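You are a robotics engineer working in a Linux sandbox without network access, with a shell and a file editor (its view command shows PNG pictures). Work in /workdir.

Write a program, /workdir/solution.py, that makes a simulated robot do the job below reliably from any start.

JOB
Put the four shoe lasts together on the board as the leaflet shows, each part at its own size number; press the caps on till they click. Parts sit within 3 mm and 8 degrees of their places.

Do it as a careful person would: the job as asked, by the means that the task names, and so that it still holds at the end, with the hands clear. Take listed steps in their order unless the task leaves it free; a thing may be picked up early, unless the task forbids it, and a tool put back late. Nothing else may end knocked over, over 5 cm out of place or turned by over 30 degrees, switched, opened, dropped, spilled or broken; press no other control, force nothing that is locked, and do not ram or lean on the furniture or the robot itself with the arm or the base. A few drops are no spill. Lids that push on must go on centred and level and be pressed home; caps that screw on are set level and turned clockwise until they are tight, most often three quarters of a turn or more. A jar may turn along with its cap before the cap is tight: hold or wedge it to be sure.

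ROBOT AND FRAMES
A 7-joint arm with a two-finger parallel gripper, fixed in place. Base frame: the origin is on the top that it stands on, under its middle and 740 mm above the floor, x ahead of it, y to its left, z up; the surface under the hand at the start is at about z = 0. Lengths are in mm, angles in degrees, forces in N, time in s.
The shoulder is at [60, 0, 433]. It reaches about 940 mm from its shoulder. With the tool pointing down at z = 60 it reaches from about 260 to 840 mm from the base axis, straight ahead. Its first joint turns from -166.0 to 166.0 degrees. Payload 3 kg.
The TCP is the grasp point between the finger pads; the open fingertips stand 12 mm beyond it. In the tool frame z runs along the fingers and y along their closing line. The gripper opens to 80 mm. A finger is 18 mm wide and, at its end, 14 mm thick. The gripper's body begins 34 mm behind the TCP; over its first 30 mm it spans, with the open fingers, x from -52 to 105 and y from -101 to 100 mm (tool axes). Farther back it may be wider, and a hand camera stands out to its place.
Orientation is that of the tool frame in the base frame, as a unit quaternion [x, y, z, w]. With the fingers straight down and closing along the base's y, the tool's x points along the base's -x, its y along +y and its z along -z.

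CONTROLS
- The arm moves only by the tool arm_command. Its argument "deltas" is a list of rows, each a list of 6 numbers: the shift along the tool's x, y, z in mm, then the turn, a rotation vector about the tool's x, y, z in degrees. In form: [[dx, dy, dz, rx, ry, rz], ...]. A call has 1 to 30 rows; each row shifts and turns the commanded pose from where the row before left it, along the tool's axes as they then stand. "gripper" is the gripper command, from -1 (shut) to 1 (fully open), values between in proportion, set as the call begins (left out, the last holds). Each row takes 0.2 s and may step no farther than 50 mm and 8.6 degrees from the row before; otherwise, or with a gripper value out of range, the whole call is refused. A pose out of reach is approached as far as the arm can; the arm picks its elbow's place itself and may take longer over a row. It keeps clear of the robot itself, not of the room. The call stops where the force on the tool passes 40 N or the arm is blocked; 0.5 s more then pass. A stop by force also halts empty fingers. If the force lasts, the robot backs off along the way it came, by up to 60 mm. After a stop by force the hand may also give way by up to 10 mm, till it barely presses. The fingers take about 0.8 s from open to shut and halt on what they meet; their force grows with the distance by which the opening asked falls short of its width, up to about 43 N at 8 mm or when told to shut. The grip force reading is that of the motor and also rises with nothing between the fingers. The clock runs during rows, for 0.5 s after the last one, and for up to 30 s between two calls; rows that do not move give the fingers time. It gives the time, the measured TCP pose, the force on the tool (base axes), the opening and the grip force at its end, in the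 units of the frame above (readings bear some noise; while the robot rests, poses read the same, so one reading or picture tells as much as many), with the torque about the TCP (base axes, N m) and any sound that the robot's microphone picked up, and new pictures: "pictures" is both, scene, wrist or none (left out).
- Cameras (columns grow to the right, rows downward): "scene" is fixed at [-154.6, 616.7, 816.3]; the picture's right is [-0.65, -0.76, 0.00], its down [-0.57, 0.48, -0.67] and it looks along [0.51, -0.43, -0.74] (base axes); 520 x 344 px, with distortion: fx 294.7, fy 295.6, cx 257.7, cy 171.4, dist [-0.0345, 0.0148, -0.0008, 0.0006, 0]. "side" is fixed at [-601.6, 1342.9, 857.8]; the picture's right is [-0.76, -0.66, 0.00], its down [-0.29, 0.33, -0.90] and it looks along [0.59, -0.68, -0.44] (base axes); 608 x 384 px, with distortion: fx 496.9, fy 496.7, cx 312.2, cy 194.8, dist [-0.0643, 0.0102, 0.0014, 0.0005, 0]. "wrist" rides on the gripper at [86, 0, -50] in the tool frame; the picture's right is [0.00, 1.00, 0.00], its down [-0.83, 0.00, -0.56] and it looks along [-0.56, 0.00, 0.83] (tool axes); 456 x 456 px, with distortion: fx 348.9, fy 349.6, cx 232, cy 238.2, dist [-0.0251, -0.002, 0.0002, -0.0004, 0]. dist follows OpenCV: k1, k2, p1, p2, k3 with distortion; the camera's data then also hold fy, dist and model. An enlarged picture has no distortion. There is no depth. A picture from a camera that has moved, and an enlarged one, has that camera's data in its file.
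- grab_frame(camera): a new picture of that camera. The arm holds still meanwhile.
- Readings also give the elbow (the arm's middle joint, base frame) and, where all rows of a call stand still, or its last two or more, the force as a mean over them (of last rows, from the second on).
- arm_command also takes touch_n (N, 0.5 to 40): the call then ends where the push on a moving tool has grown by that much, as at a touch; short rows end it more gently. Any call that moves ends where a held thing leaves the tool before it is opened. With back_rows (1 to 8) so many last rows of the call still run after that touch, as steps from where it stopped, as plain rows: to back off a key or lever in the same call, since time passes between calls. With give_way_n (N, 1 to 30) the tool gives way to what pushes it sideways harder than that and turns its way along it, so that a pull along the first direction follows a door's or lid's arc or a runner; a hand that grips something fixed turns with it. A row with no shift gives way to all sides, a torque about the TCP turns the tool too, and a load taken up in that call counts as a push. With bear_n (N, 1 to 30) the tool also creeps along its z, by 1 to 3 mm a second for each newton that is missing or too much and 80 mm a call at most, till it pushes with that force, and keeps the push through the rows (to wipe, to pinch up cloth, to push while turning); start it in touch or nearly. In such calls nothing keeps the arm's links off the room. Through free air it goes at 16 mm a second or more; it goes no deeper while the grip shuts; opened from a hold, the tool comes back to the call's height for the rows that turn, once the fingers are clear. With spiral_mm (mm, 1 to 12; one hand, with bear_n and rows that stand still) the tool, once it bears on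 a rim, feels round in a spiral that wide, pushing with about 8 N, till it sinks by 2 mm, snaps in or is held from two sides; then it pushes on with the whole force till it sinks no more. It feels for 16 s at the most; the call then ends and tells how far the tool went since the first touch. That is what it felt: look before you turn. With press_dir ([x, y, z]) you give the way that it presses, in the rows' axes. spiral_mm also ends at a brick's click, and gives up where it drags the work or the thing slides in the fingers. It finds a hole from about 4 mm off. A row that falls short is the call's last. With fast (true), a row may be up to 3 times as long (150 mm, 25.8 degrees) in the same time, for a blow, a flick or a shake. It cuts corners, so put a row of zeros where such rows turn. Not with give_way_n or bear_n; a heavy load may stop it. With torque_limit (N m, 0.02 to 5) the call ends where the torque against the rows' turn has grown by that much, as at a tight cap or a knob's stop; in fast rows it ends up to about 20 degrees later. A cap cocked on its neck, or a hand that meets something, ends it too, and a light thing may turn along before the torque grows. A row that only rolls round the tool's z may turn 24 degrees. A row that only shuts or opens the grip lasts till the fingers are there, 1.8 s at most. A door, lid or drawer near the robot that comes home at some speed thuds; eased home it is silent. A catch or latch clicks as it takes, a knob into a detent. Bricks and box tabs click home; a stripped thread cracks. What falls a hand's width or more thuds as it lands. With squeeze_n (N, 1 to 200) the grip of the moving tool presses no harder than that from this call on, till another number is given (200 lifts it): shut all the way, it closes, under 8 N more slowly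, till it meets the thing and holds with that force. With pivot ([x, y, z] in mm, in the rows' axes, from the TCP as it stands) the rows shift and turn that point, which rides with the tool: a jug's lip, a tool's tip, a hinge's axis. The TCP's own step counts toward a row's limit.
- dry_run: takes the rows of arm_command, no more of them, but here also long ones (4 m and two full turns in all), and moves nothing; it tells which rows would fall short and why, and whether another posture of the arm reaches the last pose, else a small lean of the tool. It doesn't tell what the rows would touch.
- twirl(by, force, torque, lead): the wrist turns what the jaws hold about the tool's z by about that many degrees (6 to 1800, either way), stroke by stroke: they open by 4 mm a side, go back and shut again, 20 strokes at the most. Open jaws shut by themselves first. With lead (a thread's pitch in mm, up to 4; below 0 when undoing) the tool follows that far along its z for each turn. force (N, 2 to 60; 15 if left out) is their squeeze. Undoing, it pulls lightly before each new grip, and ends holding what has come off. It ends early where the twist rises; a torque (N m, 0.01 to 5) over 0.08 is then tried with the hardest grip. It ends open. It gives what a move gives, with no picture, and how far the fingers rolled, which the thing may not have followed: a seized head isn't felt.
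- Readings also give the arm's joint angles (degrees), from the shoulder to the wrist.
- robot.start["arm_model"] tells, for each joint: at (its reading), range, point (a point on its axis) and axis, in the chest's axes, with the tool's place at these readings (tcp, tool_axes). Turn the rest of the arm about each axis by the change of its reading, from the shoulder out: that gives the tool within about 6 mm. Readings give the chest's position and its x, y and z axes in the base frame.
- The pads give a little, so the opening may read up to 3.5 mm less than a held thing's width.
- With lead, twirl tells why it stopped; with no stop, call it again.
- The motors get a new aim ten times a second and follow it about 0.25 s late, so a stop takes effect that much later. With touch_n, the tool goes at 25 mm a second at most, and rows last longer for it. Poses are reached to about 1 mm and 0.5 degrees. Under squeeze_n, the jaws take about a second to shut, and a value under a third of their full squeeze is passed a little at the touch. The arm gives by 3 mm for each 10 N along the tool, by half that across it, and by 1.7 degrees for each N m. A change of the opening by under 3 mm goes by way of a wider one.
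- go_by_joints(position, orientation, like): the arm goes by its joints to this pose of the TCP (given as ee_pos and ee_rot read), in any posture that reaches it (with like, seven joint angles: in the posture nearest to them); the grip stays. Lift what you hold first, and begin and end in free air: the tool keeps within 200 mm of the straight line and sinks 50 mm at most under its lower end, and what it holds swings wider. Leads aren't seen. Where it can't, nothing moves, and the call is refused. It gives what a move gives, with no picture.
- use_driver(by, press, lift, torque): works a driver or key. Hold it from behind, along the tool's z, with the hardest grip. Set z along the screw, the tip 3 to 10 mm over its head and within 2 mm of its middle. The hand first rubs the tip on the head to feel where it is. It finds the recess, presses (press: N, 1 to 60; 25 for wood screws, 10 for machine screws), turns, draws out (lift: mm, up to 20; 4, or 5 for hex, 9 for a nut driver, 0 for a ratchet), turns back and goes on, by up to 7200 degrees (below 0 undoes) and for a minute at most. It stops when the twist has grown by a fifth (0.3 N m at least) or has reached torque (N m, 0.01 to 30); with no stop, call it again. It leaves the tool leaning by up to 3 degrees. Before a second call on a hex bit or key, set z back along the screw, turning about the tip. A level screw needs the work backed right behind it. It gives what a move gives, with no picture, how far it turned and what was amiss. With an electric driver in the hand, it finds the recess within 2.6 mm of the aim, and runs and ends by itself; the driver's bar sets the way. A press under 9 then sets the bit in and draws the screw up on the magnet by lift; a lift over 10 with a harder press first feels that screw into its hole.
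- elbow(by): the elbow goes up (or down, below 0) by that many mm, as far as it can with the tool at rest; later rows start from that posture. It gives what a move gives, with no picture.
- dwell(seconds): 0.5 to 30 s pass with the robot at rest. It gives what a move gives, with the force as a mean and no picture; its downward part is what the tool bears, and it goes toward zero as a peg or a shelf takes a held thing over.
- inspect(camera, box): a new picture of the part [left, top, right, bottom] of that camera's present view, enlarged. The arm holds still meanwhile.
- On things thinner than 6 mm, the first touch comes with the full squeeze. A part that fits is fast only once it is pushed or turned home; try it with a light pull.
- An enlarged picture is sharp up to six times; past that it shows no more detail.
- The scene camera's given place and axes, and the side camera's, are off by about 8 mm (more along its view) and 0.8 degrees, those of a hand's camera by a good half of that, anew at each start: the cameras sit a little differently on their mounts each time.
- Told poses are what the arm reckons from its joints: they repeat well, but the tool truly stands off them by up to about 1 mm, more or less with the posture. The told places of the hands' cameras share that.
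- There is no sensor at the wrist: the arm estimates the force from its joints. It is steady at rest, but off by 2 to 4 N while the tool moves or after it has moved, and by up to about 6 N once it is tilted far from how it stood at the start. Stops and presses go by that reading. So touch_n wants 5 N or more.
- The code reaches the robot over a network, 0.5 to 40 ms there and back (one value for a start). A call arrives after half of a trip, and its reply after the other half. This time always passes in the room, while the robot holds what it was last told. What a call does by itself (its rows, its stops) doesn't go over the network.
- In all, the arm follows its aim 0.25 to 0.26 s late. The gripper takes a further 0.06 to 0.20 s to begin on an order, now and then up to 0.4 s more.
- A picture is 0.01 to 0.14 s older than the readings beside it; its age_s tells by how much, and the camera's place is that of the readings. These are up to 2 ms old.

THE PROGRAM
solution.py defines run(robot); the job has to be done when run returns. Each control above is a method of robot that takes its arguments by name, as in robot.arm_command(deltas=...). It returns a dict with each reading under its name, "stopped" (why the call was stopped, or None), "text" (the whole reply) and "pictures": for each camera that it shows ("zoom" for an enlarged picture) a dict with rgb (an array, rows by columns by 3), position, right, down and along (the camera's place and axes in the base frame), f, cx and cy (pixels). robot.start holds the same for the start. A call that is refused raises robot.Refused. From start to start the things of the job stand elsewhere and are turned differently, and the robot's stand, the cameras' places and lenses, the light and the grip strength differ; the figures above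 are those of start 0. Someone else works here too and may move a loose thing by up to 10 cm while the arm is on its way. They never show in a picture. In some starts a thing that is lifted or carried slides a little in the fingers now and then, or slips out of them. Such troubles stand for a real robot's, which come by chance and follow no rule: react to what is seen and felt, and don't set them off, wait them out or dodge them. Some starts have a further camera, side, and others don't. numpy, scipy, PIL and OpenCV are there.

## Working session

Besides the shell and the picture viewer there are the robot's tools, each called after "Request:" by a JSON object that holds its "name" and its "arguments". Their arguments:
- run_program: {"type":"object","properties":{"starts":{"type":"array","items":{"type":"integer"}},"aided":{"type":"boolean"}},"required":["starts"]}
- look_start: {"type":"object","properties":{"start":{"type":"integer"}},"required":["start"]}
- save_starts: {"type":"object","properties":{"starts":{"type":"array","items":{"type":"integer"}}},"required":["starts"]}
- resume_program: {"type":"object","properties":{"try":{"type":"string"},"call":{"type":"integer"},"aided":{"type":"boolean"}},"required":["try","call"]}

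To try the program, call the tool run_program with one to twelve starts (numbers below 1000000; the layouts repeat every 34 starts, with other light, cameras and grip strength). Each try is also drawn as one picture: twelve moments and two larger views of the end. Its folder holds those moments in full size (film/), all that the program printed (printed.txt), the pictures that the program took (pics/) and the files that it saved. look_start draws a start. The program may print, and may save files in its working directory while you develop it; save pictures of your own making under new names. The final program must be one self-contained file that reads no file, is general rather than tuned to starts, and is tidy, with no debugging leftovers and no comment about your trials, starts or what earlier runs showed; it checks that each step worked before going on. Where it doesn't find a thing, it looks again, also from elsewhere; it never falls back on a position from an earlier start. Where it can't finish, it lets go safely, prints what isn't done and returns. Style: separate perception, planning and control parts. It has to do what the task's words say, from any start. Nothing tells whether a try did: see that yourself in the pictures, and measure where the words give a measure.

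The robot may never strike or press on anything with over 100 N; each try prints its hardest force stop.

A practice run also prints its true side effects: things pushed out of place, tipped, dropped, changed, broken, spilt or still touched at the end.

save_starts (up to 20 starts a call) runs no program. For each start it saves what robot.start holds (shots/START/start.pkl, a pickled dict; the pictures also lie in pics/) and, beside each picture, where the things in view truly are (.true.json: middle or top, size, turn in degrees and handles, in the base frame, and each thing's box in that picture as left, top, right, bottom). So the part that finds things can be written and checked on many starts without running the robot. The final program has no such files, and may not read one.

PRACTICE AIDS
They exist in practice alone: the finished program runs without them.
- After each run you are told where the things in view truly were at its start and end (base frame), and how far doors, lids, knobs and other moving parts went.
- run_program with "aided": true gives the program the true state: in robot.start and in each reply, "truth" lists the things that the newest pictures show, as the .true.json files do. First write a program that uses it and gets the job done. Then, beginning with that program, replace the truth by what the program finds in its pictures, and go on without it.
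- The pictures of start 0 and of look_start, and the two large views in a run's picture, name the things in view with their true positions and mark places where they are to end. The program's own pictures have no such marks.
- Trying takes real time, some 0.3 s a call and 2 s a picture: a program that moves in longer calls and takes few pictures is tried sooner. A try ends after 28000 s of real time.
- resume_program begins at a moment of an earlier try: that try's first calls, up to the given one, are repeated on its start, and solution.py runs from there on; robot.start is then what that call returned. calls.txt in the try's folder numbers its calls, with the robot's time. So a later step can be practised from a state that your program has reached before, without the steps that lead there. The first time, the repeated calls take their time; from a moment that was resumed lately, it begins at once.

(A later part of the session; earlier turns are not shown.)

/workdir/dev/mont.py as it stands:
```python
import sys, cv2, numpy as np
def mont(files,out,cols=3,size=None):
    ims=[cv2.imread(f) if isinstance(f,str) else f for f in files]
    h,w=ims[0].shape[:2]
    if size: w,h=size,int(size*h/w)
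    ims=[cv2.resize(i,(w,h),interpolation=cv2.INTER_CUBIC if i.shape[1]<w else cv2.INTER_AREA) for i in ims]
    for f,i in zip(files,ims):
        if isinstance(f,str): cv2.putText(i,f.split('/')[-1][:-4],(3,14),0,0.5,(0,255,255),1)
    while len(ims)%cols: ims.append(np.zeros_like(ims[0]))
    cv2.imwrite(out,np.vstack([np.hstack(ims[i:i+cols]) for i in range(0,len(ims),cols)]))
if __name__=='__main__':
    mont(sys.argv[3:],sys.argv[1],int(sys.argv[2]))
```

Request:
{"name": "run_program", "arguments": {"starts": [0], "aided": true}}

```text
start 0: the program ran to its end; ended at 44 s after 75 calls; force stops 0; side effects: none; picture: runs/005_start0/film.png
truly, at the start (base frame, mm): heel block middle [416.0, -269.0, 30.0], turned -24.0 degrees; last forepart middle [297.0, 326.0, 25.0], turned 175.0 degrees; heel block middle [85.0, 460.0, 32.0], turned -32.0 degrees; last forepart middle [404.0, -376.0, 27.0], turned 5.0 degrees; heel block middle [301.0, -373.0, 33.0], turned 92.0 degrees; last forepart middle [492.0, 475.0, 28.0], turned 70.0 degrees; heel block middle [469.0, 338.0, 35.0], turned -80.0 degrees; last forepart middle [280.0, -186.0, 30.0], turned 102.0 degrees; size cap middle [323.0, 552.0, 6.0], turned -30.0 degrees; size cap middle [603.0, -262.0, 6.0], turned 25.0 degrees; size cap middle [337.0, -262.0, 6.0], turned 104.0 degrees; size cap middle [72.0, 278.0, 6.0], turned 44.0 degrees
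truly, at the end (base frame, mm): heel block middle [416.0, -269.0, 30.0], turned -24.0 degrees; last forepart middle [297.0, 326.0, 25.0], turned 175.0 degrees; heel block middle [85.0, 460.0, 32.0], turned -32.0 degrees; last forepart middle [404.0, -376.0, 27.0], turned 5.0 degrees; heel block middle [301.0, -373.0, 33.0], turned 92.0 degrees; last forepart middle [492.0, 475.0, 28.0], turned 70.0 degrees; heel block middle [469.0, 338.0, 35.0], turned -80.0 degrees; last forepart middle [280.0, -186.0, 30.0], turned 102.0 degrees; size cap middle [323.0, 552.0, 6.0], turned -30.0 degrees; size cap middle [603.0, -262.0, 6.0], turned 25.0 degrees; size cap middle [337.0, -262.0, 6.0], turned 104.0 degrees; size cap middle [72.0, 278.0, 6.0], turned 44.0 degrees; leaflet middle [591.0, 38.0, 133.0], turned -90.0 degrees
46.5] err [-0.  -0.3 -0.5] [-0.11 -0.02  0.03] F [-1.3, -0.1, -2.2] w 79.9 j [0.5, -16.3, 4.9, 147.3, 3.7, 78.1, 3.1] t 20.7
-45 15 380 [331.16868884  61.83131116 305.18477978] every row is in reach
go [331.2  61.8 305.2] err [ 0.1 -0.2 -0.2] [-0.16 -0.07 -0.17] F [-1.5, -0.3, 0.2] w 79.9 j [-2.0, -30.2, 7.7, 166.8, 21.7, 57.9, 35.5] t 22.9
-90 20 380 [355.          96.86558504 301.14316714] every row is in reach
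go [355.   96.9 301.1] err [ 0.4  0.5 -0.4] [ 0.18  0.11 -0.23] F [-2.1, 0.3, -0.4] w 79.9 j [-2.7, -32.6, 19.6, 170.6, 37.0, 43.0, 76.5] t 25.1
go [400   0 330] err [ 0.  -0.  -0.3] [ 0.11 -0.11  0.  ] F [-1.2, 1.1, -0.9] w 79.9 j [-2.9, -28.4, 3.1, 163.5, 2.3, 44.9, -1.7] t 28.2
0 34 170 [423.07173656   0.         114.32170963] every row is in reach
go [423.1   0.  114.3] err [ 0.  -0.3 -0.1] [ 0.11 -0.2  -0.11] F [-1.4, 0.7, 0.3] w 79.9 j [-1.7, 19.6, 0.7, 159.1, -3.7, 1.3, 2.7] t 30.2
0 10 170 [460.17403782   0.         110.23089401] every row is in reach
go [460.2   0.  110.2] err [ 0.1 -0.7  0.1] [-0.22 -0.19  0.05] F [-1.1, 0.4, -2.2] w 79.9 j [-4.7, 26.5, 4.1, 136.9, -3.5, 40.8, 2.6] t 31.9
60 40 170 [422.89199274 -15.77553133 112.89913831] every row is in reach
go [422.9 -15.8 112.9] err [0.8 0.3 0.2] [-0.17  0.01 -0.04] F [-0.7, 1.2, -0.3] w 79.9 j [-24.1, 21.7, 12.1, 159.0, -25.0, -2.3, -47.8] t 34.7
90 50 200 [432.         -56.18106582 127.68255861] every row is in reach
go [432.  -56.2 127.7] err [ 0.1 -0.1  0.1] [ 0.06 -0.08 -0.01] F [-1.3, 1.9, -1.3] w 79.9 j [-72.2, 30.4, 46.0, 153.9, -32.8, 14.1, -86.4] t 36.5
-90 50 200 [432.          56.18106582 127.68255861] every row is in reach
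go [432.   56.2 127.7] err [ 0.3 -0.7 -0.4] [ 0.03 -0.01 -0.08] F [-0.1, -0.5, -0.6] w 79.9 j [12.7, 36.3, 11.8, 125.4, 137.3, -32.6, -28.3] t 42.1
go [400   0 330] err [ 12.6  22.5 -83. ] [ -4.9   -5.36 -36.02] F [-0.3, 0.4, -2.1] w 79.9 j [2.2, 11.9, 9.1, 134.3, 163.8, -32.8, -119.3] t 44.2
SHORT time: 44.2
ee_pos: [412.6, 22.5, 247.0]
ee_rot: [0.309, 0.949, -0.042, 0.046]
contact_force: [-0.3, 0.4, -2.1]
wrist_torque: [-0.06, -0.03, 0.04]
width: 79.9
gripper_force: 0.1
joint angles: [2.2, 11.9, 9.1, 134.3, 163.8, -32.8, -119.3]
elbow: [204.0, 18.9, 725.9]
out of reach, approached as far as the arm can: row 8 (row 8: joint 5, 6 at its end (1 is at the shoulder); short by 17.0 mm and 7.0 degrees)
joints allow a turn about the tool's z of: [230.0, -90.0]
chest position: [-0.0, 0.1, 433.0]
chest axes: [[1.0, 0.0, 0.0], [0.0, 1.0, 0.0], [0.0, 0.0, 1.0]]
```

```bash
cd /workdir; R=$(ls -d runs/* | tail -1); cat $R/printed.txt; ls $R/pics/*.png | wc -l
```

```text
{'stopped': None, 'text': 'would fall short: row 2, 3 (row 2: joint 2, 4 at its end (1 is at the shoulder); short by 54.0 mm and 0.0 degrees; no clear posture reaches the last pose from here; it does with the tool turned by [0.0, 30.0, 0.0] degrees about the base axes)', 'would fall short': 'row 2, 3 (row 2: joint 2, 4 at its end (1 is at the shoulder); short by 54.0 mm and 0.0 degrees; no clear posture reaches the last pose from here; it does with the tool turned by [0.0, 30.0, 0.0] degrees about the base axes)', 'truth': [{'name': 'heel block', 'centre': [416.0, -269.0, 30.0], 'size': [40.0, 56.0, 60.0], 'yaw': -24.0, 'tilt': 0, 'foot_top_z': [0.0, 60.0]}, {'name': 'last forepart', 'centre': [297.0, 326.0, 25.0], 'size': [50.0, 93.0, 51.0], 'yaw': 175.0, 'tilt': 0, 'foot_top_z': [0.0, 51.0]}, {'name': 'heel block',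 'centre': [85.0, 460.0, 32.0], 'size': [42.0, 61.0, 63.0], 'yaw': -32.0, 'tilt': 0, 'foot_top_z': [0.0, 63.0]}, {'name': 'last forepart', 'centre': [404.0, -376.0, 27.0], 'size': [53.0, 101.0, 54.0], 'yaw': 5.0, 'tilt': 0, 'foot_top_z': [0.0, 54.0]}, {'name': 'heel block', 'centre': [301.0, -373.0, 33.0], 'size': [45.0, 66.0, 66.0], 'yaw': 92.0, 'tilt': 0, 'foot_top_z': [0.0, 66.0]}, {'name': 'last forepart', 'centre': [492.0, 475.0, 28.0], 'size': [56.0, 109.0, 56.0], 'yaw': 70.0, 'tilt': 0, 'foot_top_z': [0.0, 56.0]}, {'name': 'heel block', 'centre': [469.0, 338.0, 35.0], 'size': [47.0, 72.0, 69.0], 'yaw': -80.0, 'tilt': 0, 'foot_top_z': [0.0, 69.0]}, {'name': 'last forepart', 'centre': [280.0, -186.0, 30.0], 'size': [59.0, 117.0, 59.0], 'yaw': 102.0, 'tilt': 0, 'foot_top_z': [0.0, 59.0]}, {'name': 'size cap', 'centre': [323.0, 552.0, 6.0], 'size': [20.0, 20.0, 11.0], 'yaw': -30.0, 'tilt': 0, 'foot_top_z': [0.0, 11.0]}, {'name': 'size cap', 'centre': [603.0, -262.0, 6.0], 'size': [20.0, 20.0, 11.0], 'yaw': 25.0, 'tilt': 0, 'foot_top_z': [0.0, 11.0]}, {'name': 'size cap', 'centre': [337.0, -262.0, 6.0], 'size': [20.0, 20.0, 11.0], 'yaw': 104.0, 'tilt': 0, 'foot_top_z': [0.0, 11.0]}, {'name': 'size cap', 'centre': [72.0, 278.0, 6.0], 'size': [20.0, 20.0, 11.0], 'yaw': 44.0, 'tilt': 0, 'foot_top_z': [0.0, 11.0]}], 'pictures': {}}
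{'stopped': None, 'text': 'every row is in reach', 'every row is in reach': '', 'truth': [{'name': 'heel block', 'centre': [416.0, -269.0, 30.0], 'size': [40.0, 56.0, 60.0], 'yaw': -24.0, 'tilt': 0, 'foot_top_z': [0.0, 60.0]}, {'name': 'last forepart', 'centre': [297.0, 326.0, 25.0], 'size': [50.0, 93.0, 51.0], 'yaw': 175.0, 'tilt': 0, 'foot_top_z': [0.0, 51.0]}, {'name': 'heel block', 'centre': [85.0, 460.0, 32.0], 'size': [42.0, 61.0, 63.0], 'yaw': -32.0, 'tilt': 0, 'foot_top_z': [0.0, 63.0]}, {'name': 'last forepart', 'centre': [404.0, -376.0, 27.0], 'size': [53.0, 101.0, 54.0], 'yaw': 5.0, 'tilt': 0, 'foot_top_z': [0.0, 54.0]}, {'name': 'heel block', 'centre': [301.0, -373.0, 33.0], 'size': [45.0, 66.0, 66.0], 'yaw': 92.0, 'tilt': 0, 'foot_top_z': [0.0, 66.0]}, {'name': 'last forepart', 'centre': [492.0, 475.0, 28.0], 'size': [56.0, 109.0, 56.0], 'yaw': 70.0, 'tilt': 0, 'foot_top_z': [0.0, 56.0]}, {'name': 'heel block', 'centre': [469.0, 338.0, 35.0], 'size': [47.0, 72.0, 69.0], 'yaw': -80.0, 'tilt': 0, 'foot_top_z': [0.0, 69.0]}, {'name': 'last forepart', 'centre': [280.0, -186.0, 30.0], 'size': [59.0, 117.0, 59.0], 'yaw': 102.0, 'tilt': 0, 'foot_top_z': [0.0, 59.0]}, {'name': 'size cap', 'centre': [323.0, 552.0, 6.0], 'size': [20.0, 20.0, 11.0], 'yaw': -30.0, 'tilt': 0, 'foot_top_z': [0.0, 11.0]}, {'name': 'size cap', 'centre': [603.0, -262.0, 6.0], 'size': [20.0, 20.0, 11.0], 'yaw': 25.0, 'tilt': 0, 'foot_top_z': [0.0, 11.0]}, {'name': 'size cap', 'centre': [337.0, -262.0, 6.0], 'size': [20.0, 20.0, 11.0], 'yaw': 104.0, 'tilt': 0, 'foot_top_z': [0.0, 11.0]}, {'name': 'size cap', 'centre': [72.0, 278.0, 6.0], 'size': [20.0, 20.0, 11.0], 'yaw': 44.0, 'tilt': 0, 'foot_top_z': [0.0, 11.0]}], 'pictures': {}}
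go [ 400 -100  330] err [-0.9  0.1 -0.3] [-0.34  0.11  0.  ] F [-0.1, 0.3, -1.5] w 79.9 j [-36.3, -27.2, 21.7, 160.9, 13.3, 45.4, -26.3] t 2.0
0 8 380 [356.91327893  38.         307.12909572] every row is in reach
go [356.9  38.  307.1] err [-0.   0.5 -0.3] [-0.22 -0.18  0.05] F [0.0, -1.1, -0.9] w 79.9 j [-30.1, -20.0, 36.8, 153.5, 13.4, 69.9, -5.4] t 3.7
0 15 300 [341.99878081  38.         227.91899469] every row is in reach
go [342.   38.  227.9] err [ 0.2 -0.6  0.1] [-0.02  0.03 -0.11] F [-0.9, -0.5, -1.6] w 79.9 j [-29.4, -13.1, 39.0, 163.6, 14.6, 46.9, -4.4] t 5.1
45 15 380 [331.16868884  14.16868884 305.18477978] every row is in reach
go [331.2  14.2 305.2] err [ 0.3  0.4 -0.1] [0.22 0.08 0.14] F [-0.6, -0.2, -3.1] w 79.9 j [-19.3, -33.5, 32.0, 166.0, 6.1, 58.8, -43.1] t 7.3
90 20 380 [355.         -20.86558504 301.14316714] every row is in reach
go [355.  -20.9 301.1] err [ 0.2  0.6 -0.5] [-0.02 -0.23  0.11] F [-1.0, 2.2, -0.2] w 79.9 j [-14.3, -35.0, 19.9, 172.8, -4.4, 41.0, -84.5] t 9.5
135 20 380 [396.62425436  -3.62425436 301.14316714] every row is in reach
go [396.6  -3.6 301.1] err [-0.1 -0.4 -0.2] [-0.14 -0.18 -0.17] F [-2.3, 1.2, -1.0] w 79.9 j [-6.0, -28.9, 8.7, 172.2, -14.1, 27.2, -120.9] t 11.7
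180 15 420 [399.05323558  38.         343.81767233] every row is in reach
go [399.1  38.  343.8] err [ 0.4  0.7 -0. ] [-0.   -0.14  0.  ] F [-0.5, -1.0, -2.2] w 79.9 j [21.9, -40.3, -22.2, 173.8, -32.7, 28.3, -150.9] t 13.9
90 5 400 [355.          53.45706703 326.55028339] every row is in reach
go [355.   53.5 326.6] err [ 0.5  0.1 -0.3] [-0.03 -0.1  -0.06] F [1.4, -0.9, -2.0] w 79.9 j [14.7, -28.7, 9.7, 163.8, -26.1, 59.2, -50.8] t 17.3
0 5 420 [368.71462164  38.         346.47195711] every row is in reach
go [368.7  38.  346.5] err [-0.  -0.3 -0.5] [-0.11 -0.02  0.03] F [-1.3, -0.1, -2.2] w 79.9 j [0.5, -16.3, 4.9, 147.3, 3.7, 78.1, 3.1] t 20.7
-45 15 380 [331.16868884  61.83131116 305.18477978] every row is in reach
go [331.2  61.8 305.2] err [ 0.1 -0.2 -0.2] [-0.16 -0.07 -0.17] F [-1.5, -0.3, 0.2] w 79.9 j [-2.0, -30.2, 7.7, 166.8, 21.7, 57.9, 35.5] t 22.9
-90 20 380 [355.          96.86558504 301.14316714] every row is in reach
go [355.   96.9 301.1] err [ 0.4  0.5 -0.4] [ 0.18  0.11 -0.23] F [-2.1, 0.3, -0.4] w 79.9 j [-2.7, -32.6, 19.6, 170.6, 37.0, 43.0, 76.5] t 25.1
go [400   0 330] err [ 0.  -0.  -0.3] [ 0.11 -0.11  0.  ] F [-1.2, 1.1, -0.9] w 79.9 j [-2.9, -28.4, 3.1, 163.5, 2.3, 44.9, -1.7] t 28.2
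0 34 170 [423.07173656   0.         114.32170963] every row is in reach
go [423.1   0.  114.3] err [ 0.  -0.3 -0.1] [ 0.11 -0.2  -0.11] F [-1.4, 0.7, 0.3] w 79.9 j [-1.7, 19.6, 0.7, 159.1, -3.7, 1.3, 2.7] t 30.2
0 10 170 [460.17403782   0.         110.23089401] every row is in reach
go [460.2   0.  110.2] err [ 0.1 -0.7  0.1] [-0.22 -0.19  0.05] F [-1.1, 0.4, -2.2] w 79.9 j [-4.7, 26.5, 4.1, 136.9, -3.5, 40.8, 2.6] t 31.9
60 40 170 [422.89199274 -15.77553133 112.89913831] every row is in reach
go [422.9 -15.8 112.9] err [0.8 0.3 0.2] [-0.17  0.01 -0.04] F [-0.7, 1.2, -0.3] w 79.9 j [-24.1, 21.7, 12.1, 159.0, -25.0, -2.3, -47.8] t 34.7
90 50 200 [432.         -56.18106582 127.68255861] every row is in reach
go [432.  -56.2 127.7] err [ 0.1 -0.1  0.1] [ 0.06 -0.08 -0.01] F [-1.3, 1.9, -1.3] w 79.9 j [-72.2, 30.4, 46.0, 153.9, -32.8, 14.1, -86.4] t 36.5
-90 50 200 [432.          56.18106582 127.68255861] every row is in reach
go [432.   56.2 127.7] err [ 0.3 -0.7 -0.4] [ 0.03 -0.01 -0.08] F [-0.1, -0.5, -0.6] w 79.9 j [12.7, 36.3, 11.8, 125.4, 137.3, -32.6, -28.3] t 42.1
go [400   0 330] err [ 12.6  22.5 -83. ] [ -4.9   -5.36 -36.02] F [-0.3, 0.4, -2.1] w 79.9 j [2.2, 11.9, 9.1, 134.3, 163.8, -32.8, -119.3] t 44.2
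SHORT time: 44.2
ee_pos: [412.6, 22.5, 247.0]
ee_rot: [0.309, 0.949, -0.042, 0.046]
contact_force: [-0.3, 0.4, -2.1]
wrist_torque: [-0.06, -0.03, 0.04]
width: 79.9
gripper_force: 0.1
joint angles: [2.2, 11.9, 9.1, 134.3, 163.8, -32.8, -119.3]
elbow: [204.0, 18.9, 725.9]
out of reach, approached as far as the arm can: row 8 (row 8: joint 5, 6 at its end (1 is at the shoulder); short by 17.0 mm and 7.0 degrees)
joints allow a turn about the tool's z of: [230.0, -90.0]
chest position: [-0.0, 0.1, 433.0]
chest axes: [[1.0, 0.0, 0.0], [0.0, 1.0, 0.0], [0.0, 0.0, 1.0]]
43
```

```bash
cd /workdir; P=runs/005_start0/pics; F=$(ls $P/*.png | tail -n +4); python3 dev/mont.py pics/a.png 4 $(echo "$F" | head -12);  python3 dev/mont.py pics/b.png 4 $(echo "$F" | tail -12)
```

```text
(no output)
```

View /workdir/pics/a.png

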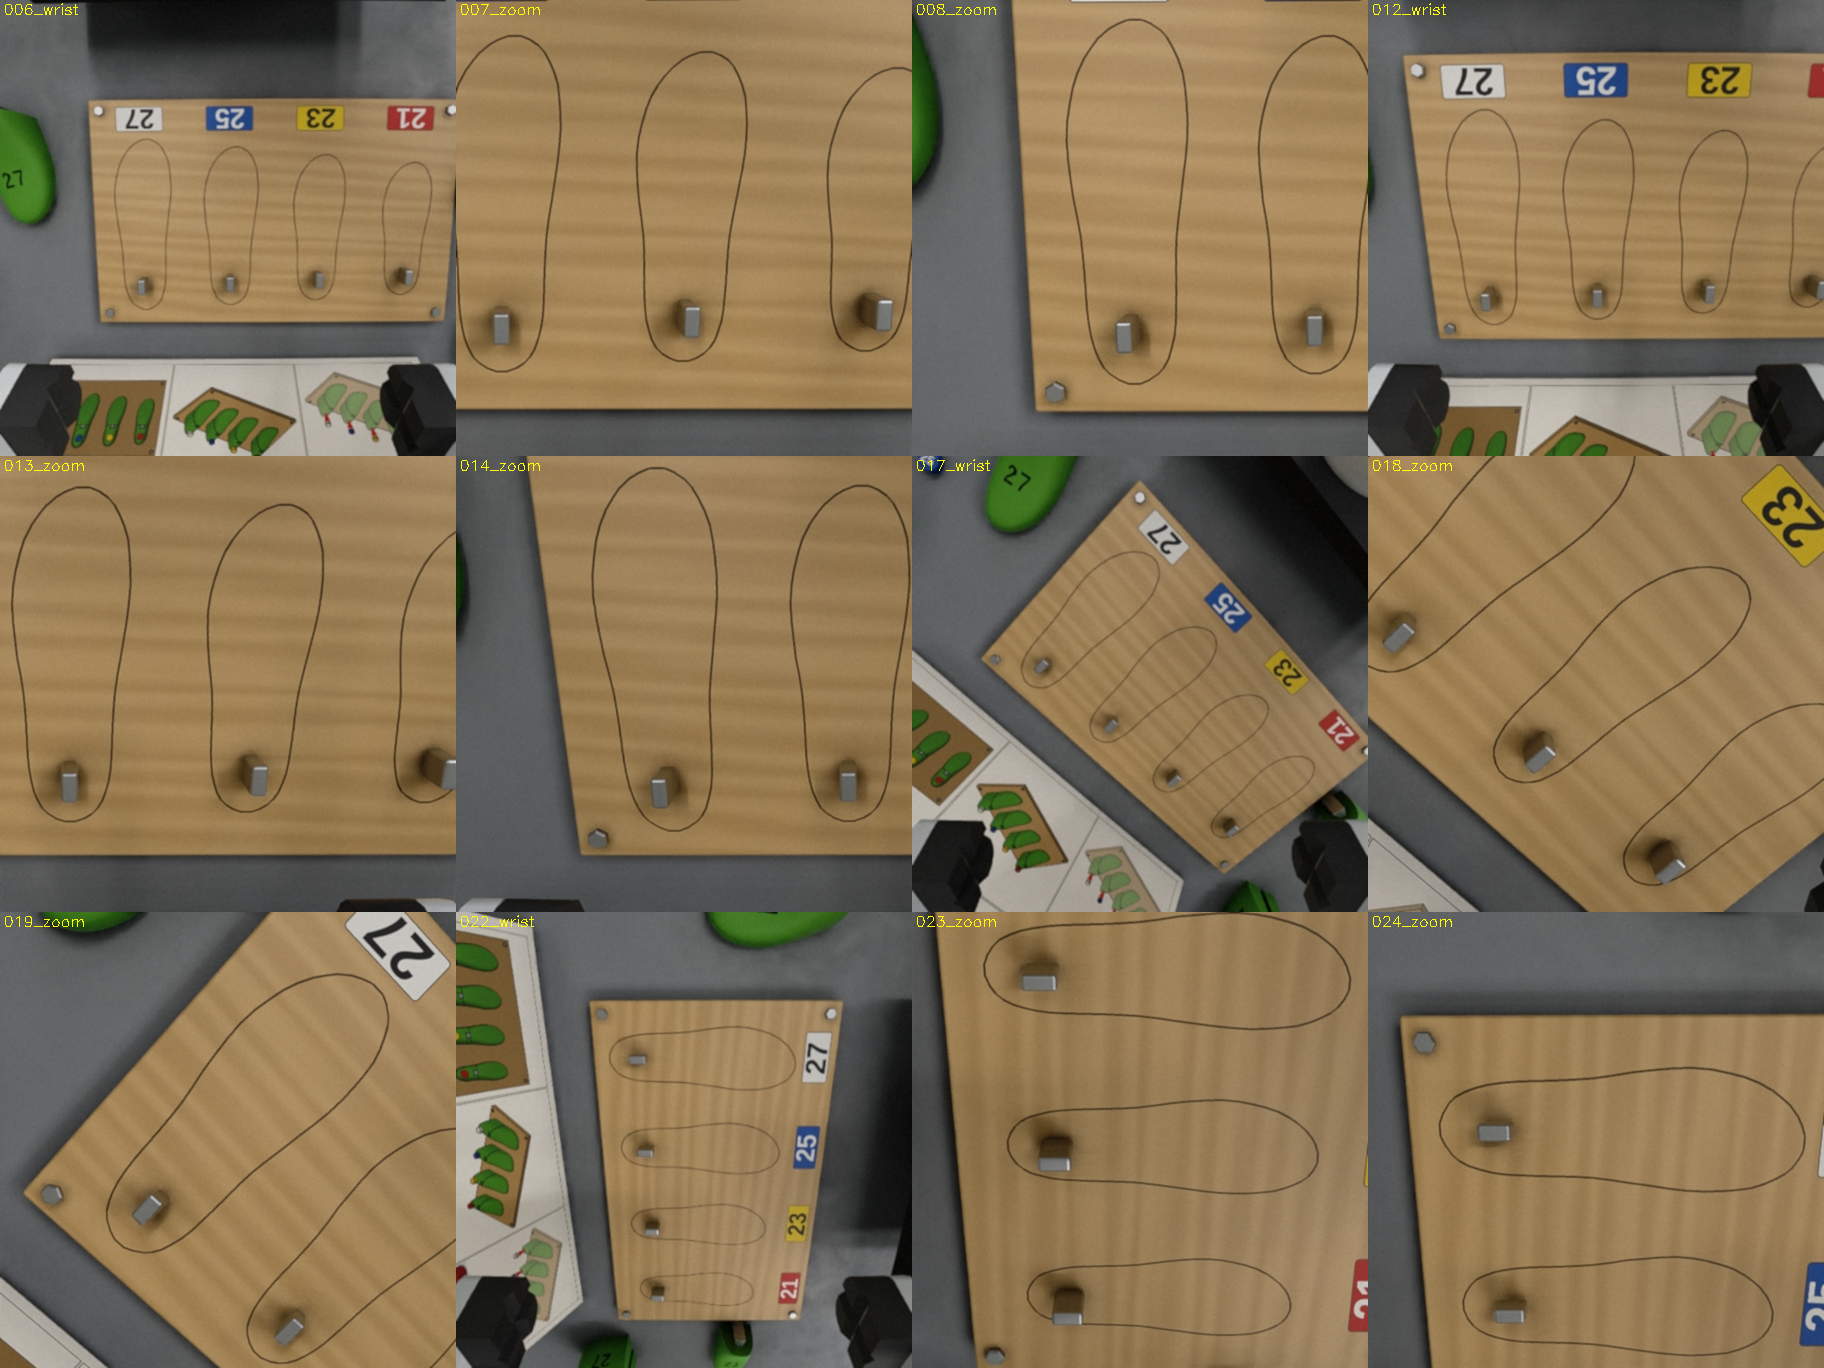

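View /workdir/pics/b.png

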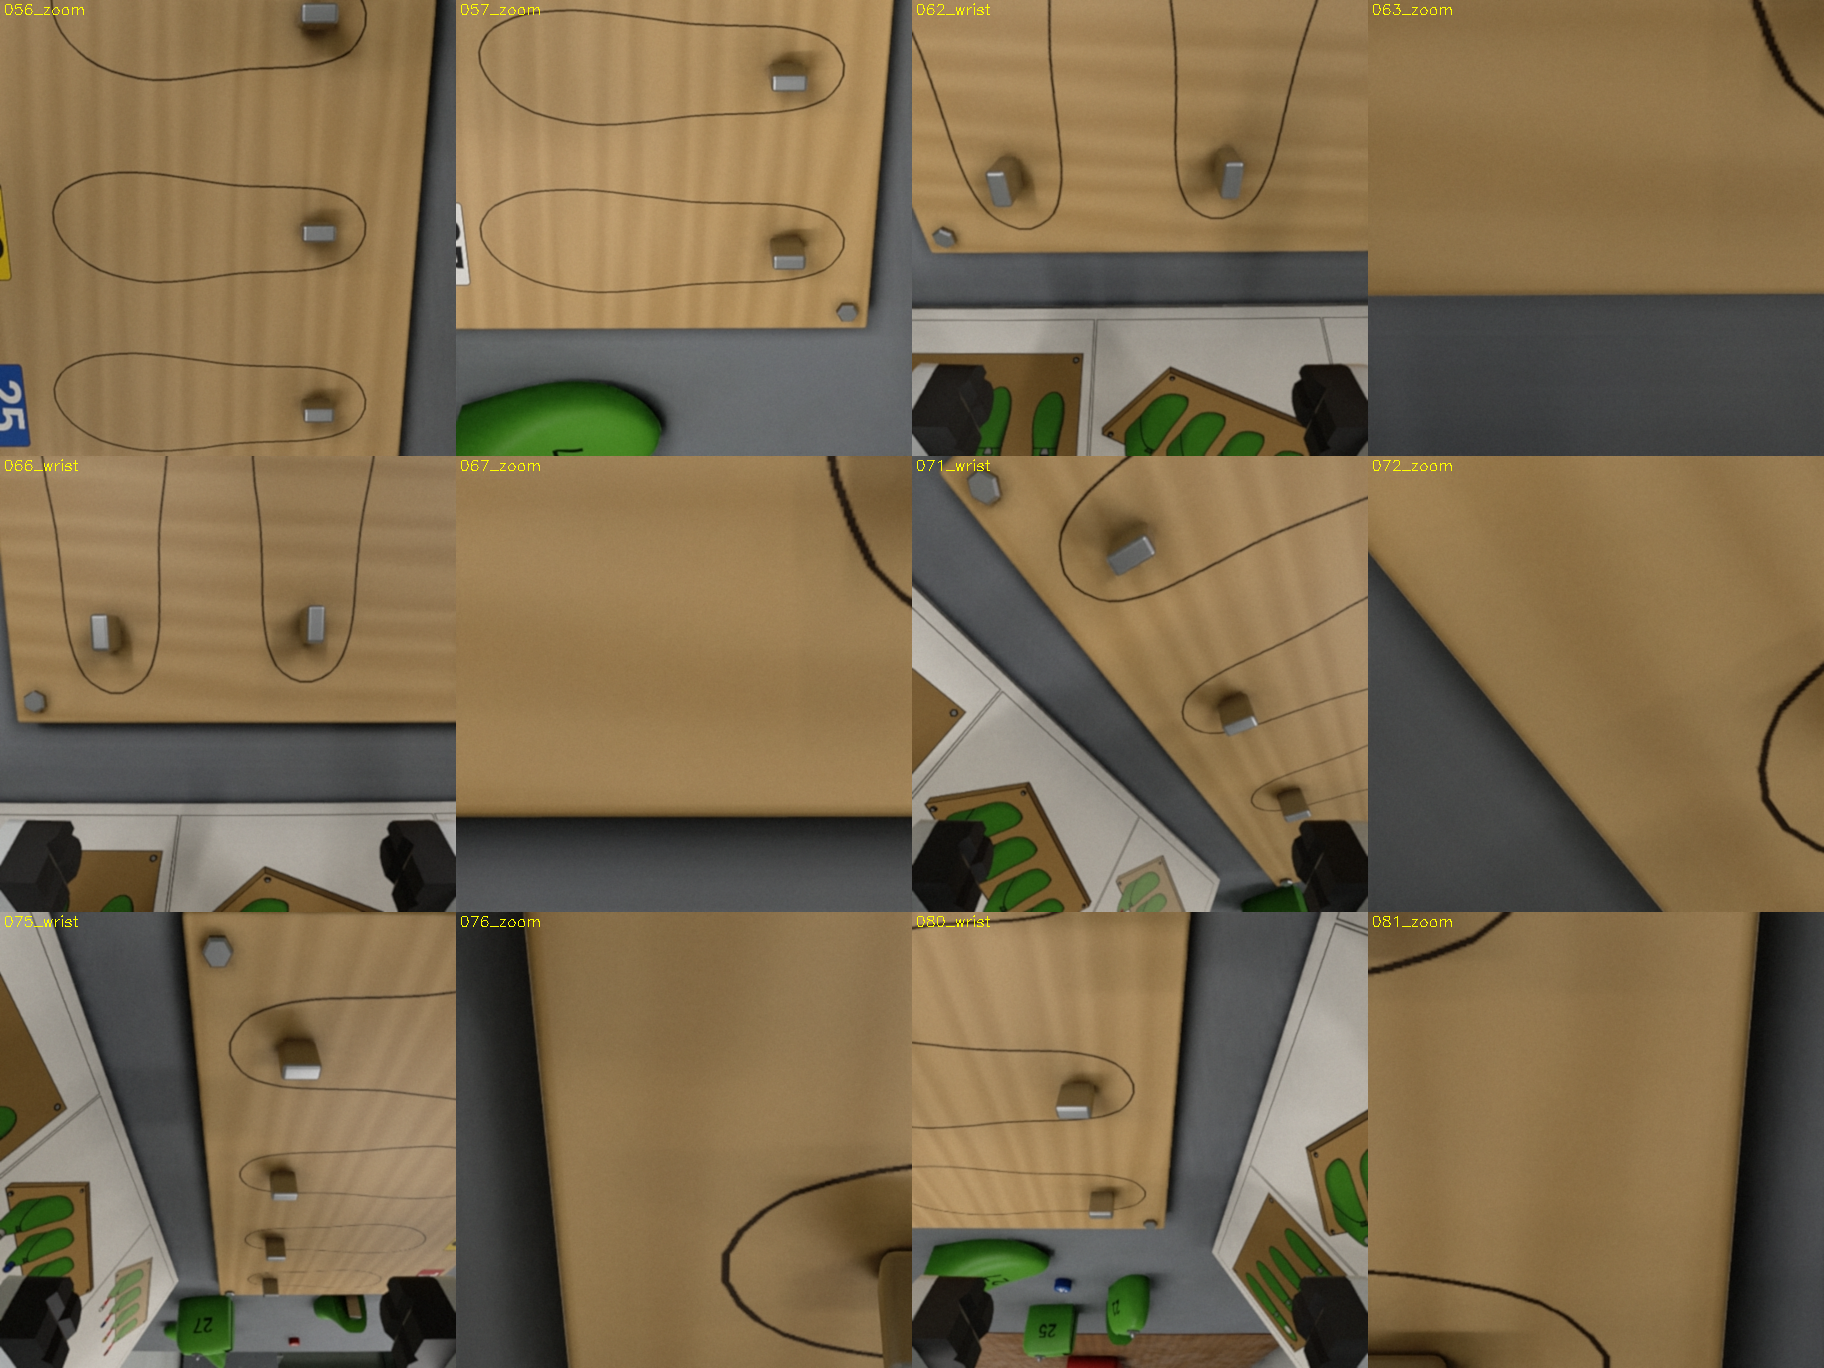

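```bash
cd /workdir; cat > dev/cam.py <<'E'
import numpy as np, cv2, pickle
from scipy.spatial.transform import Rotation as Rot
class Cam:
    def __init__(s,pic,corr=np.zeros(6)):
        s.rgb=pic['rgb']; s.f=pic['f']; s.fy=pic.get('fy',pic['f']); s.cx=pic['cx']; s.cy=pic['cy']
        s.dist=np.array(pic.get('dist',np.zeros(5)),float)
        A=np.array([pic['right'],pic['down'],pic['along']],float).T
        u,_,vt=np.linalg.svd(A); s.A0=u@vt; s.c0=np.array(pic['position'],float); s.set(corr)
    def set(s,corr):
        s.A=s.A0@Rot.from_rotvec(np.radians(corr[3:6])).as_matrix(); s.c=s.c0+s.A0@corr[:3]; return s
    def proj(s,P):
        v=(np.asarray(P,float)-s.c)@s.A
        x=v[...,0]/v[...,2]; y=v[...,1]/v[...,2]
        k1,k2,p1,p2,k3=s.dist; r=x*x+y*y; g=1+k1*r+k2*r*r
        return np.stack([s.cx+s.f*(x*g+2*p1*x*y+p2*(r+2*x*x)), s.cy+s.fy*(y*g+p1*(r+2*y*y)+2*p2*x*y)],-1)
    def ray(s,uv):
        uv=np.asarray(uv,float); xd=(uv[...,0]-s.cx)/s.f; yd=(uv[...,1]-s.cy)/s.fy
        k1,k2,p1,p2,k3=s.dist; x=xd;y=yd
        for _ in range(5):
            r=x*x+y*y; g=1+k1*r+k2*r*r
            x,y=(xd-2*p1*x*y-p2*(r+2*x*x))/g,(yd-p1*(r+2*y*y)-2*p2*x*y)/g
        return np.stack([x,y,np.ones_like(x)],-1)@s.A.T
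    def plane(s,uv,z):
        d=s.ray(uv); return s.c+d*((z-s.c[2])/d[...,2:3])
    def ortho(s,x0,x1,y0,y1,z,res):
        X,Y=np.meshgrid(np.arange(x0,x1,res),np.arange(y0,y1,res),indexing='ij')
        uv=s.proj(np.stack([X,Y,np.full_like(X,z)],-1)).astype(np.float32)
        return cv2.remap(s.rgb,uv[...,0],uv[...,1],cv2.INTER_CUBIC)
E
cat > dev/t1.py <<'E'
import sys; sys.path.insert(0,'dev')
from cam import *
L=pickle.load(open('runs/005_start0/ex2.pkl','rb'))
B=[l for l in L if l['tag']=='board']
ims=[Cam(l['pic']).ortho(190.,470,-130.,290,12.,0.5) for l in B]
cv2.imwrite('pics/a.png',np.vstack([np.hstack([ims[0],ims[3]]),np.hstack([ims[5],(np.mean(ims[2:8],0)).astype(np.uint8)])])[...,::-1])
for l in L[:9]:
    p=l['pic']; print(l['tag'],l['box'],p['position'],p['along'],p['f'],p['cx'],p['cy'],p['age_s'], np.round(l['R'].T@(p['position']-l['p']),2))
E
python3 dev/t1.py
```

```text
board None [302.2  38.3 391.2] [ 0.1437 -0.0028 -0.9896] 348.9 232.0 238.2 0.046 [ 86.18  -0.48 -51.86]
bz [np.float64(209.57378736359664), np.float64(131.45144960177356), np.float64(421.30369552213284), np.float64(343.1813577603098)] [302.2  38.2 391.2] [ 0.1437 -0.0028 -0.9896] 743.0 49.0 230.6 0.033 [ 86.18  -0.58 -51.86]
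bz [np.float64(44.20605767040726), np.float64(131.40060577603484), np.float64(255.56162366012566), np.float64(342.75617176575327)] [302.2  38.2 391.2] [ 0.1437 -0.0027 -0.9896] 747.2 406.4 231.7 0.03 [ 86.18  -0.58 -51.86]
board None [277.7  37.3 304.9] [ 2.591e-01 -1.000e-04 -9.659e-01] 348.9 232.0 238.2 0.041 [ 86.23  -0.25 -51.37]
bz [np.float64(188.34596161935676), np.float64(103.84121932270133), np.float64(456.0), np.float64(371.4952577033446)] [277.7  37.3 304.9] [ 2.591e-01 -1.000e-04 -9.659e-01] 585.3 73.9 230.1 0.028 [ 86.23  -0.25 -51.37]
bz [np.float64(0.0), np.float64(104.28888403796338), np.float64(267.5204526646428), np.float64(371.8093367026062)] [277.7  37.3 304.9] [ 2.592e-01 -1.000e-04 -9.659e-01] 587.6 396.7 229.2 0.024 [ 86.23  -0.25 -51.37]
board None [286.4 -31.8 382.1] [ 0.1825  0.1875 -0.9652] 348.9 232.0 238.2 0.032 [ 86.34  -0.47 -51.59]
bz [np.float64(185.5544485025716), np.float64(190.0439681959056), np.float64(388.0209875157252), np.float64(392.51050720905926)] [286.4 -31.8 382.1] [ 0.1825  0.1875 -0.9652] 776.1 105.0 109.3 0.019 [ 86.34  -0.47 -51.59]
bz [np.float64(59.094429764688854), np.float64(67.21110023231331), np.float64(280.36541632098266), np.float64(288.48208678860715)] [286.4 -31.8 382.1] [ 0.1825  0.1875 -0.9652] 711.8 357.2 353.5 0.049 [ 86.34  -0.47 -51.59]
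```

View /workdir/pics/a.png

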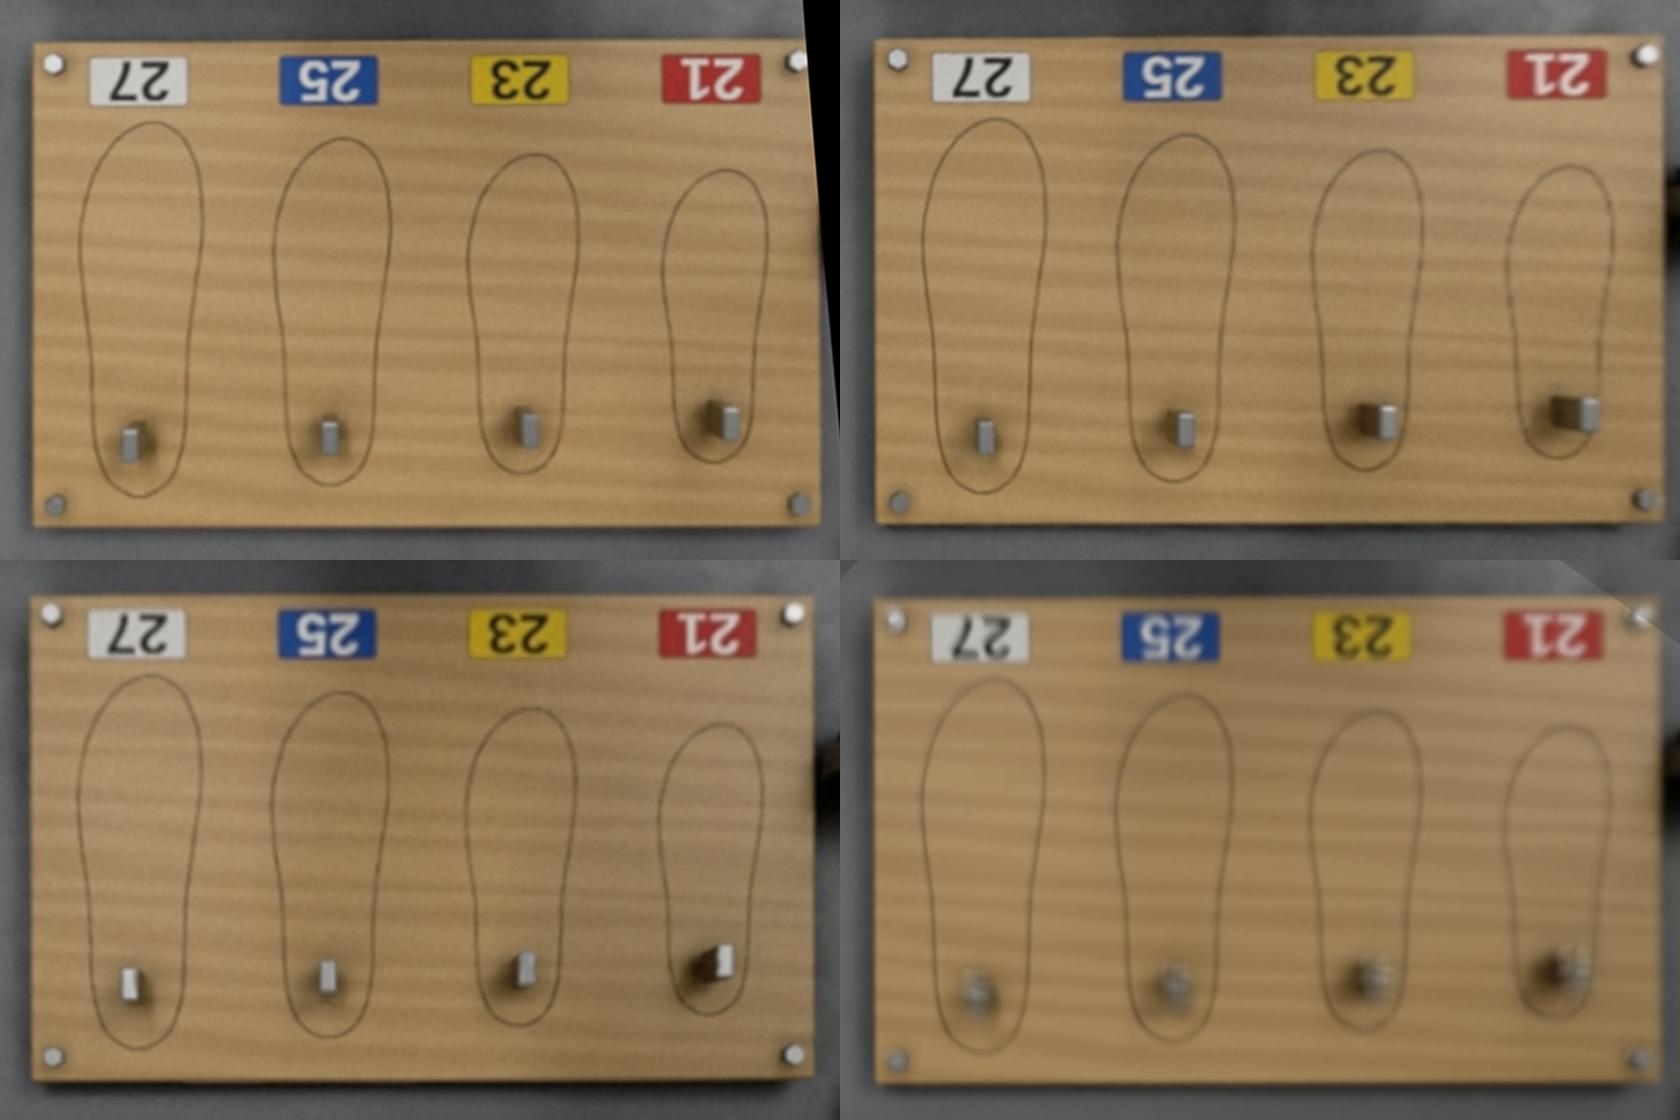

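```bash
cd /workdir; cat > dev/t2.py <<'E'
import sys; sys.path.insert(0,'dev')
from cam import *
from scipy.interpolate import CubicSpline
from scipy.optimize import least_squares
from scipy import ndimage as ndi
L=pickle.load(open('runs/005_start0/ex2.pkl','rb'))
B=[l for l in L if l['tag'] in('board','bz','peg')]
cams=[Cam(l['pic']) for l in B]
# initial outlines from ortho of view 0
o=cams[0].ortho(190.,470,-130.,290,12.,0.5).astype(float).mean(2)
seeds=[(305,140),(310,330),(313,522),(316,714)]
bh=cv2.morphologyEx(o,cv2.MORPH_BLACKHAT,np.ones((11,11)))
m=(bh>14).astype(np.uint8)
n,lab=cv2.connectedComponents(1-m,connectivity=4)
curves=[]
for r,c in seeds:
    reg=ndi.binary_fill_holes(lab==lab[r,c]); reg=ndi.binary_dilation(reg,iterations=2)
    reg=ndi.gaussian_filter(reg.astype(float),3)>0.5
    ct=max(cv2.findContours(reg.astype(np.uint8),0,1)[0],key=len)[:,0,:].astype(float)
    P=np.c_[190+ct[:,1]*.5,-130+ct[:,0]*.5]; P=ndi.gaussian_filter1d(P,4,axis=0,mode='wrap')
    s=np.r_[0,np.cumsum(np.linalg.norm(np.diff(np.r_[P,P[:1]],axis=0),axis=1))]
    t=np.linspace(0,s[-1],160,endpoint=False)
    curves.append(np.c_[np.interp(t,s[:-1],P[:,0]),np.interp(t,s[:-1],P[:,1])]); print(s[-1],P.min(0),P.max(0))
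def normals(C):
    T=np.roll(C,-1,0)-np.roll(C,1,0); T=ndi.gaussian_filter1d(T,1,axis=0,mode='wrap'); T/=np.linalg.norm(T,axis=1)[:,None]; return T,np.c_[-T[:,1],T[:,0]]
x=np.zeros(7); x[6]=12
for it,rng in enumerate([4,3,2,1.5,1.5,1.5]):
    P=np.vstack(curves); T=np.vstack([normals(c)[0] for c in curves]); N=np.vstack([normals(c)[1] for c in curves])
    obs=[]
    for c in cams:
        c.set(x[:6]); s=np.arange(-rng-2.5,rng+2.51,0.1)
        Q=P[:,None]+s[None,:,None]*N[:,None]; uv=c.proj(np.dstack([Q,np.full(Q.shape[:2],x[6])]))
        g=c.rgb.astype(np.float32)[...,0]
        v=ndi.map_coordinates(g,[uv[...,1],uv[...,0]],order=3,cval=np.nan)
        v=ndi.gaussian_filter1d(v,3,axis=1)
        d=np.minimum(v[:,:-50],v[:,50:])-v[:,25:-25]
        d2=(v[:,:-50]+v[:,50:])/2-v[:,25:-25]
        d=np.nan_to_num(d,nan=-9);k=np.nan_to_num(d2,nan=-9).argmax(1); ok=(d[np.arange(len(k)),k]>12)&(k>0)&(k<d.shape[1]-1)&(uv.min((1,2))>2)&(uv.max((1,2))<453)
        obs.append((np.where(ok)[0],uv[np.arange(len(k)),k+25][ok]))
    def offs(x):
        out=np.full((len(cams),len(P)),np.nan)
        for j,(c,(i,uv)) in enumerate(zip(cams,obs)):
            out[j,i]=((c.set(x[:6]).plane(uv,x[6])[:,:2]-P[i])*N[i]).sum(1)
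        return out
    def res(x):
        o=offs(x); r=o-np.nanmean(o,0); return r[np.isfinite(r)]
    sol=least_squares(res,x,loss='soft_l1',f_scale=0.2); x=sol.x
    o=offs(x); mu=np.nan_to_num(np.nanmean(o,0)); print(np.round(x,3),np.std(res(x)),len(sol.fun))
    P=P+mu[:,None]*N; curves=[P[i*160:(i+1)*160] for i in range(4)]
for j,l in enumerate(B):
    r=o[j]-mu; ok=np.isfinite(r); sh=np.linalg.lstsq(N[ok],r[ok],rcond=None)[0]
    print(l['tag'],ok.sum(),np.round(sh,2),np.round(np.std(r[ok]-N[ok]@sh),3),l['q'])
pickle.dump((x,curves),open('dev/board0.pkl','wb'))
for c in curves: print(c.min(0),c.max(0),c.max(0)-c.min(0))
E
python3 dev/t2.py
```

```text
420.90320065712814 [251.54602645 -89.5       ] [437.70424754 -29.50007753]
391.97158843378975 [259.59421002   7.5       ] [431.85001583  64.49690819]
362.8744308004402 [267.55936799 104.26561045] [426.12402876 158.5       ]
1393.278859290225 [ 190. -130.] [469.5 289.5]
[ 1.352  0.489 10.66   0.23  -0.284  0.076 15.136] 0.2526610803283427 10925
[ 1.276  0.23  10.862  0.206 -0.273  0.076 14.828] 0.21840573381083617 11335
[ 1.276  0.227 10.857  0.206 -0.274  0.075 14.823] 0.2186184909245196 11409
[ 1.274  0.226 10.846  0.206 -0.273  0.075 14.819] 0.2178679187699399 11439
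[ 1.271  0.227 10.851  0.206 -0.273  0.075 14.819] 0.2176680871596498 11437
[ 1.267  0.221 10.841  0.205 -0.272  0.076 14.814] 0.21748504440108413 11437
board 480 [-0.2  -0.28] 0.106 [-30.1, -20.0, 36.8, 153.5, 13.4, 69.9, -5.4]
bz 265 [ 0.01 -0.13] 0.047 [-30.1, -20.0, 36.8, 153.5, 13.4, 69.9, -5.4]
bz 268 [ 0.06 -0.1 ] 0.039 [-30.1, -20.0, 36.8, 153.5, 13.4, 69.9, -5.4]
board 480 [-0.17 -0.16] 0.065 [-29.4, -13.1, 39.0, 163.6, 14.6, 46.9, -4.4]
bz 320 [-0.02  0.  ] 0.027 [-29.4, -13.1, 39.0, 163.6, 14.6, 46.9, -4.4]
bz 295 [ 0.04 -0.03] 0.043 [-29.4, -13.1, 39.0, 163.6, 14.6, 46.9, -4.4]
board 480 [0.16 0.14] 0.093 [-19.3, -33.5, 32.0, 166.0, 6.1, 58.8, -43.1]
bz 263 [0.16 0.53] 0.056 [-19.3, -33.5, 32.0, 166.0, 6.1, 58.8, -43.1]
bz 280 [0.11 0.46] 0.053 [-19.3, -33.5, 32.0, 166.0, 6.1, 58.8, -43.1]
board 472 [ 0.19 -0.11] 0.118 [-14.3, -35.0, 19.9, 172.8, -4.4, 41.0, -84.5]
bz 290 [-0.1   0.22] 0.058 [-14.3, -35.0, 19.9, 172.8, -4.4, 41.0, -84.5]
bz 320 [-0.05  0.16] 0.054 [-14.3, -35.0, 19.9, 172.8, -4.4, 41.0, -84.5]
board 481 [0.18 0.  ] 0.093 [-6.0, -28.9, 8.7, 172.2, -14.1, 27.2, -120.9]
bz 260 [-0.16  0.02] 0.043 [-6.0, -28.9, 8.7, 172.2, -14.1, 27.2, -120.9]
bz 290 [-0.15  0.04] 0.046 [-6.0, -28.9, 8.7, 172.2, -14.1, 27.2, -120.9]
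board 477 [0.06 0.09] 0.139 [21.9, -40.3, -22.2, 173.8, -32.7, 28.3, -150.9]
bz 260 [-0.25 -0.27] 0.048 [21.9, -40.3, -22.2, 173.8, -32.7, 28.3, -150.9]
bz 292 [-0.25 -0.32] 0.044 [21.9, -40.3, -22.2, 173.8, -32.7, 28.3, -150.9]
board 478 [ 0.14 -0.35] 0.11 [14.7, -28.7, 9.7, 163.8, -26.1, 59.2, -50.8]
bz 267 [-0.15 -0.01] 0.049 [14.7, -28.7, 9.7, 163.8, -26.1, 59.2, -50.8]
bz 266 [-0.15 -0.13] 0.043 [14.7, -28.7, 9.7, 163.8, -26.1, 59.2, -50.8]
board 479 [ 0.02 -0.15] 0.116 [0.5, -16.3, 4.9, 147.3, 3.7, 78.1, 3.1]
bz 266 [0.35 0.17] 0.042 [0.5, -16.3, 4.9, 147.3, 3.7, 78.1, 3.1]
bz 269 [0.33 0.16] 0.043 [0.5, -16.3, 4.9, 147.3, 3.7, 78.1, 3.1]
board 481 [-0.11 -0.03] 0.085 [-2.0, -30.2, 7.7, 166.8, 21.7, 57.9, 35.5]
bz 272 [ 0.26 -0.02] 0.044 [-2.0, -30.2, 7.7, 166.8, 21.7, 57.9, 35.5]
bz 265 [ 0.31 -0.03] 0.042 [-2.0, -30.2, 7.7, 166.8, 21.7, 57.9, 35.5]
board 479 [-0.25  0.33] 0.133 [-2.7, -32.6, 19.6, 170.6, 37.0, 43.0, 76.5]
bz 301 [-0.03  0.05] 0.054 [-2.7, -32.6, 19.6, 170.6, 37.0, 43.0, 76.5]
bz 315 [0.02 0.07] 0.052 [-2.7, -32.6, 19.6, 170.6, 37.0, 43.0, 76.5]
peg 154 [ 0.08 -0.07] 0.065 [-1.7, 19.6, 0.7, 159.1, -3.7, 1.3, 2.7]
peg 182 [0.01 0.18] 0.056 [-4.7, 26.5, 4.1, 136.9, -3.5, 40.8, 2.6]
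peg 206 [-0.12  0.24] 0.073 [-24.1, 21.7, 12.1, 159.0, -25.0, -2.3, -47.8]
peg 269 [-0.14 -0.28] 0.176 [-72.2, 30.4, 46.0, 153.9, -32.8, 14.1, -86.4]
peg 215 [ 0.04 -0.04] 0.247 [12.7, 36.3, 11.8, 125.4, 137.3, -32.6, -28.3]
[253.43672484 -85.9303067 ] [433.58088818 -26.7284882 ] [180.14416334  59.2018185 ]
[261.27654     7.5792341] [428.08306256  63.81749154] [166.80652256  56.23825744]
[269.24215725 101.15497746] [422.64574382 154.28573294] [153.40358657  53.13075547]
[ 190. -130.] [469.5 289.5] [279.5 419.5]/workdir/dev/t2.py:46: RuntimeWarning: Mean of empty slice
  o=offs(x); r=o-np.nanmean(o,0); return r[np.isfinite(r)]
/workdir/dev/t2.py:48: RuntimeWarning: Mean of empty slice
  o=offs(x); mu=np.nan_to_num(np.nanmean(o,0)); print(np.round(x,3),np.std(res(x)),len(sol.fun))
```

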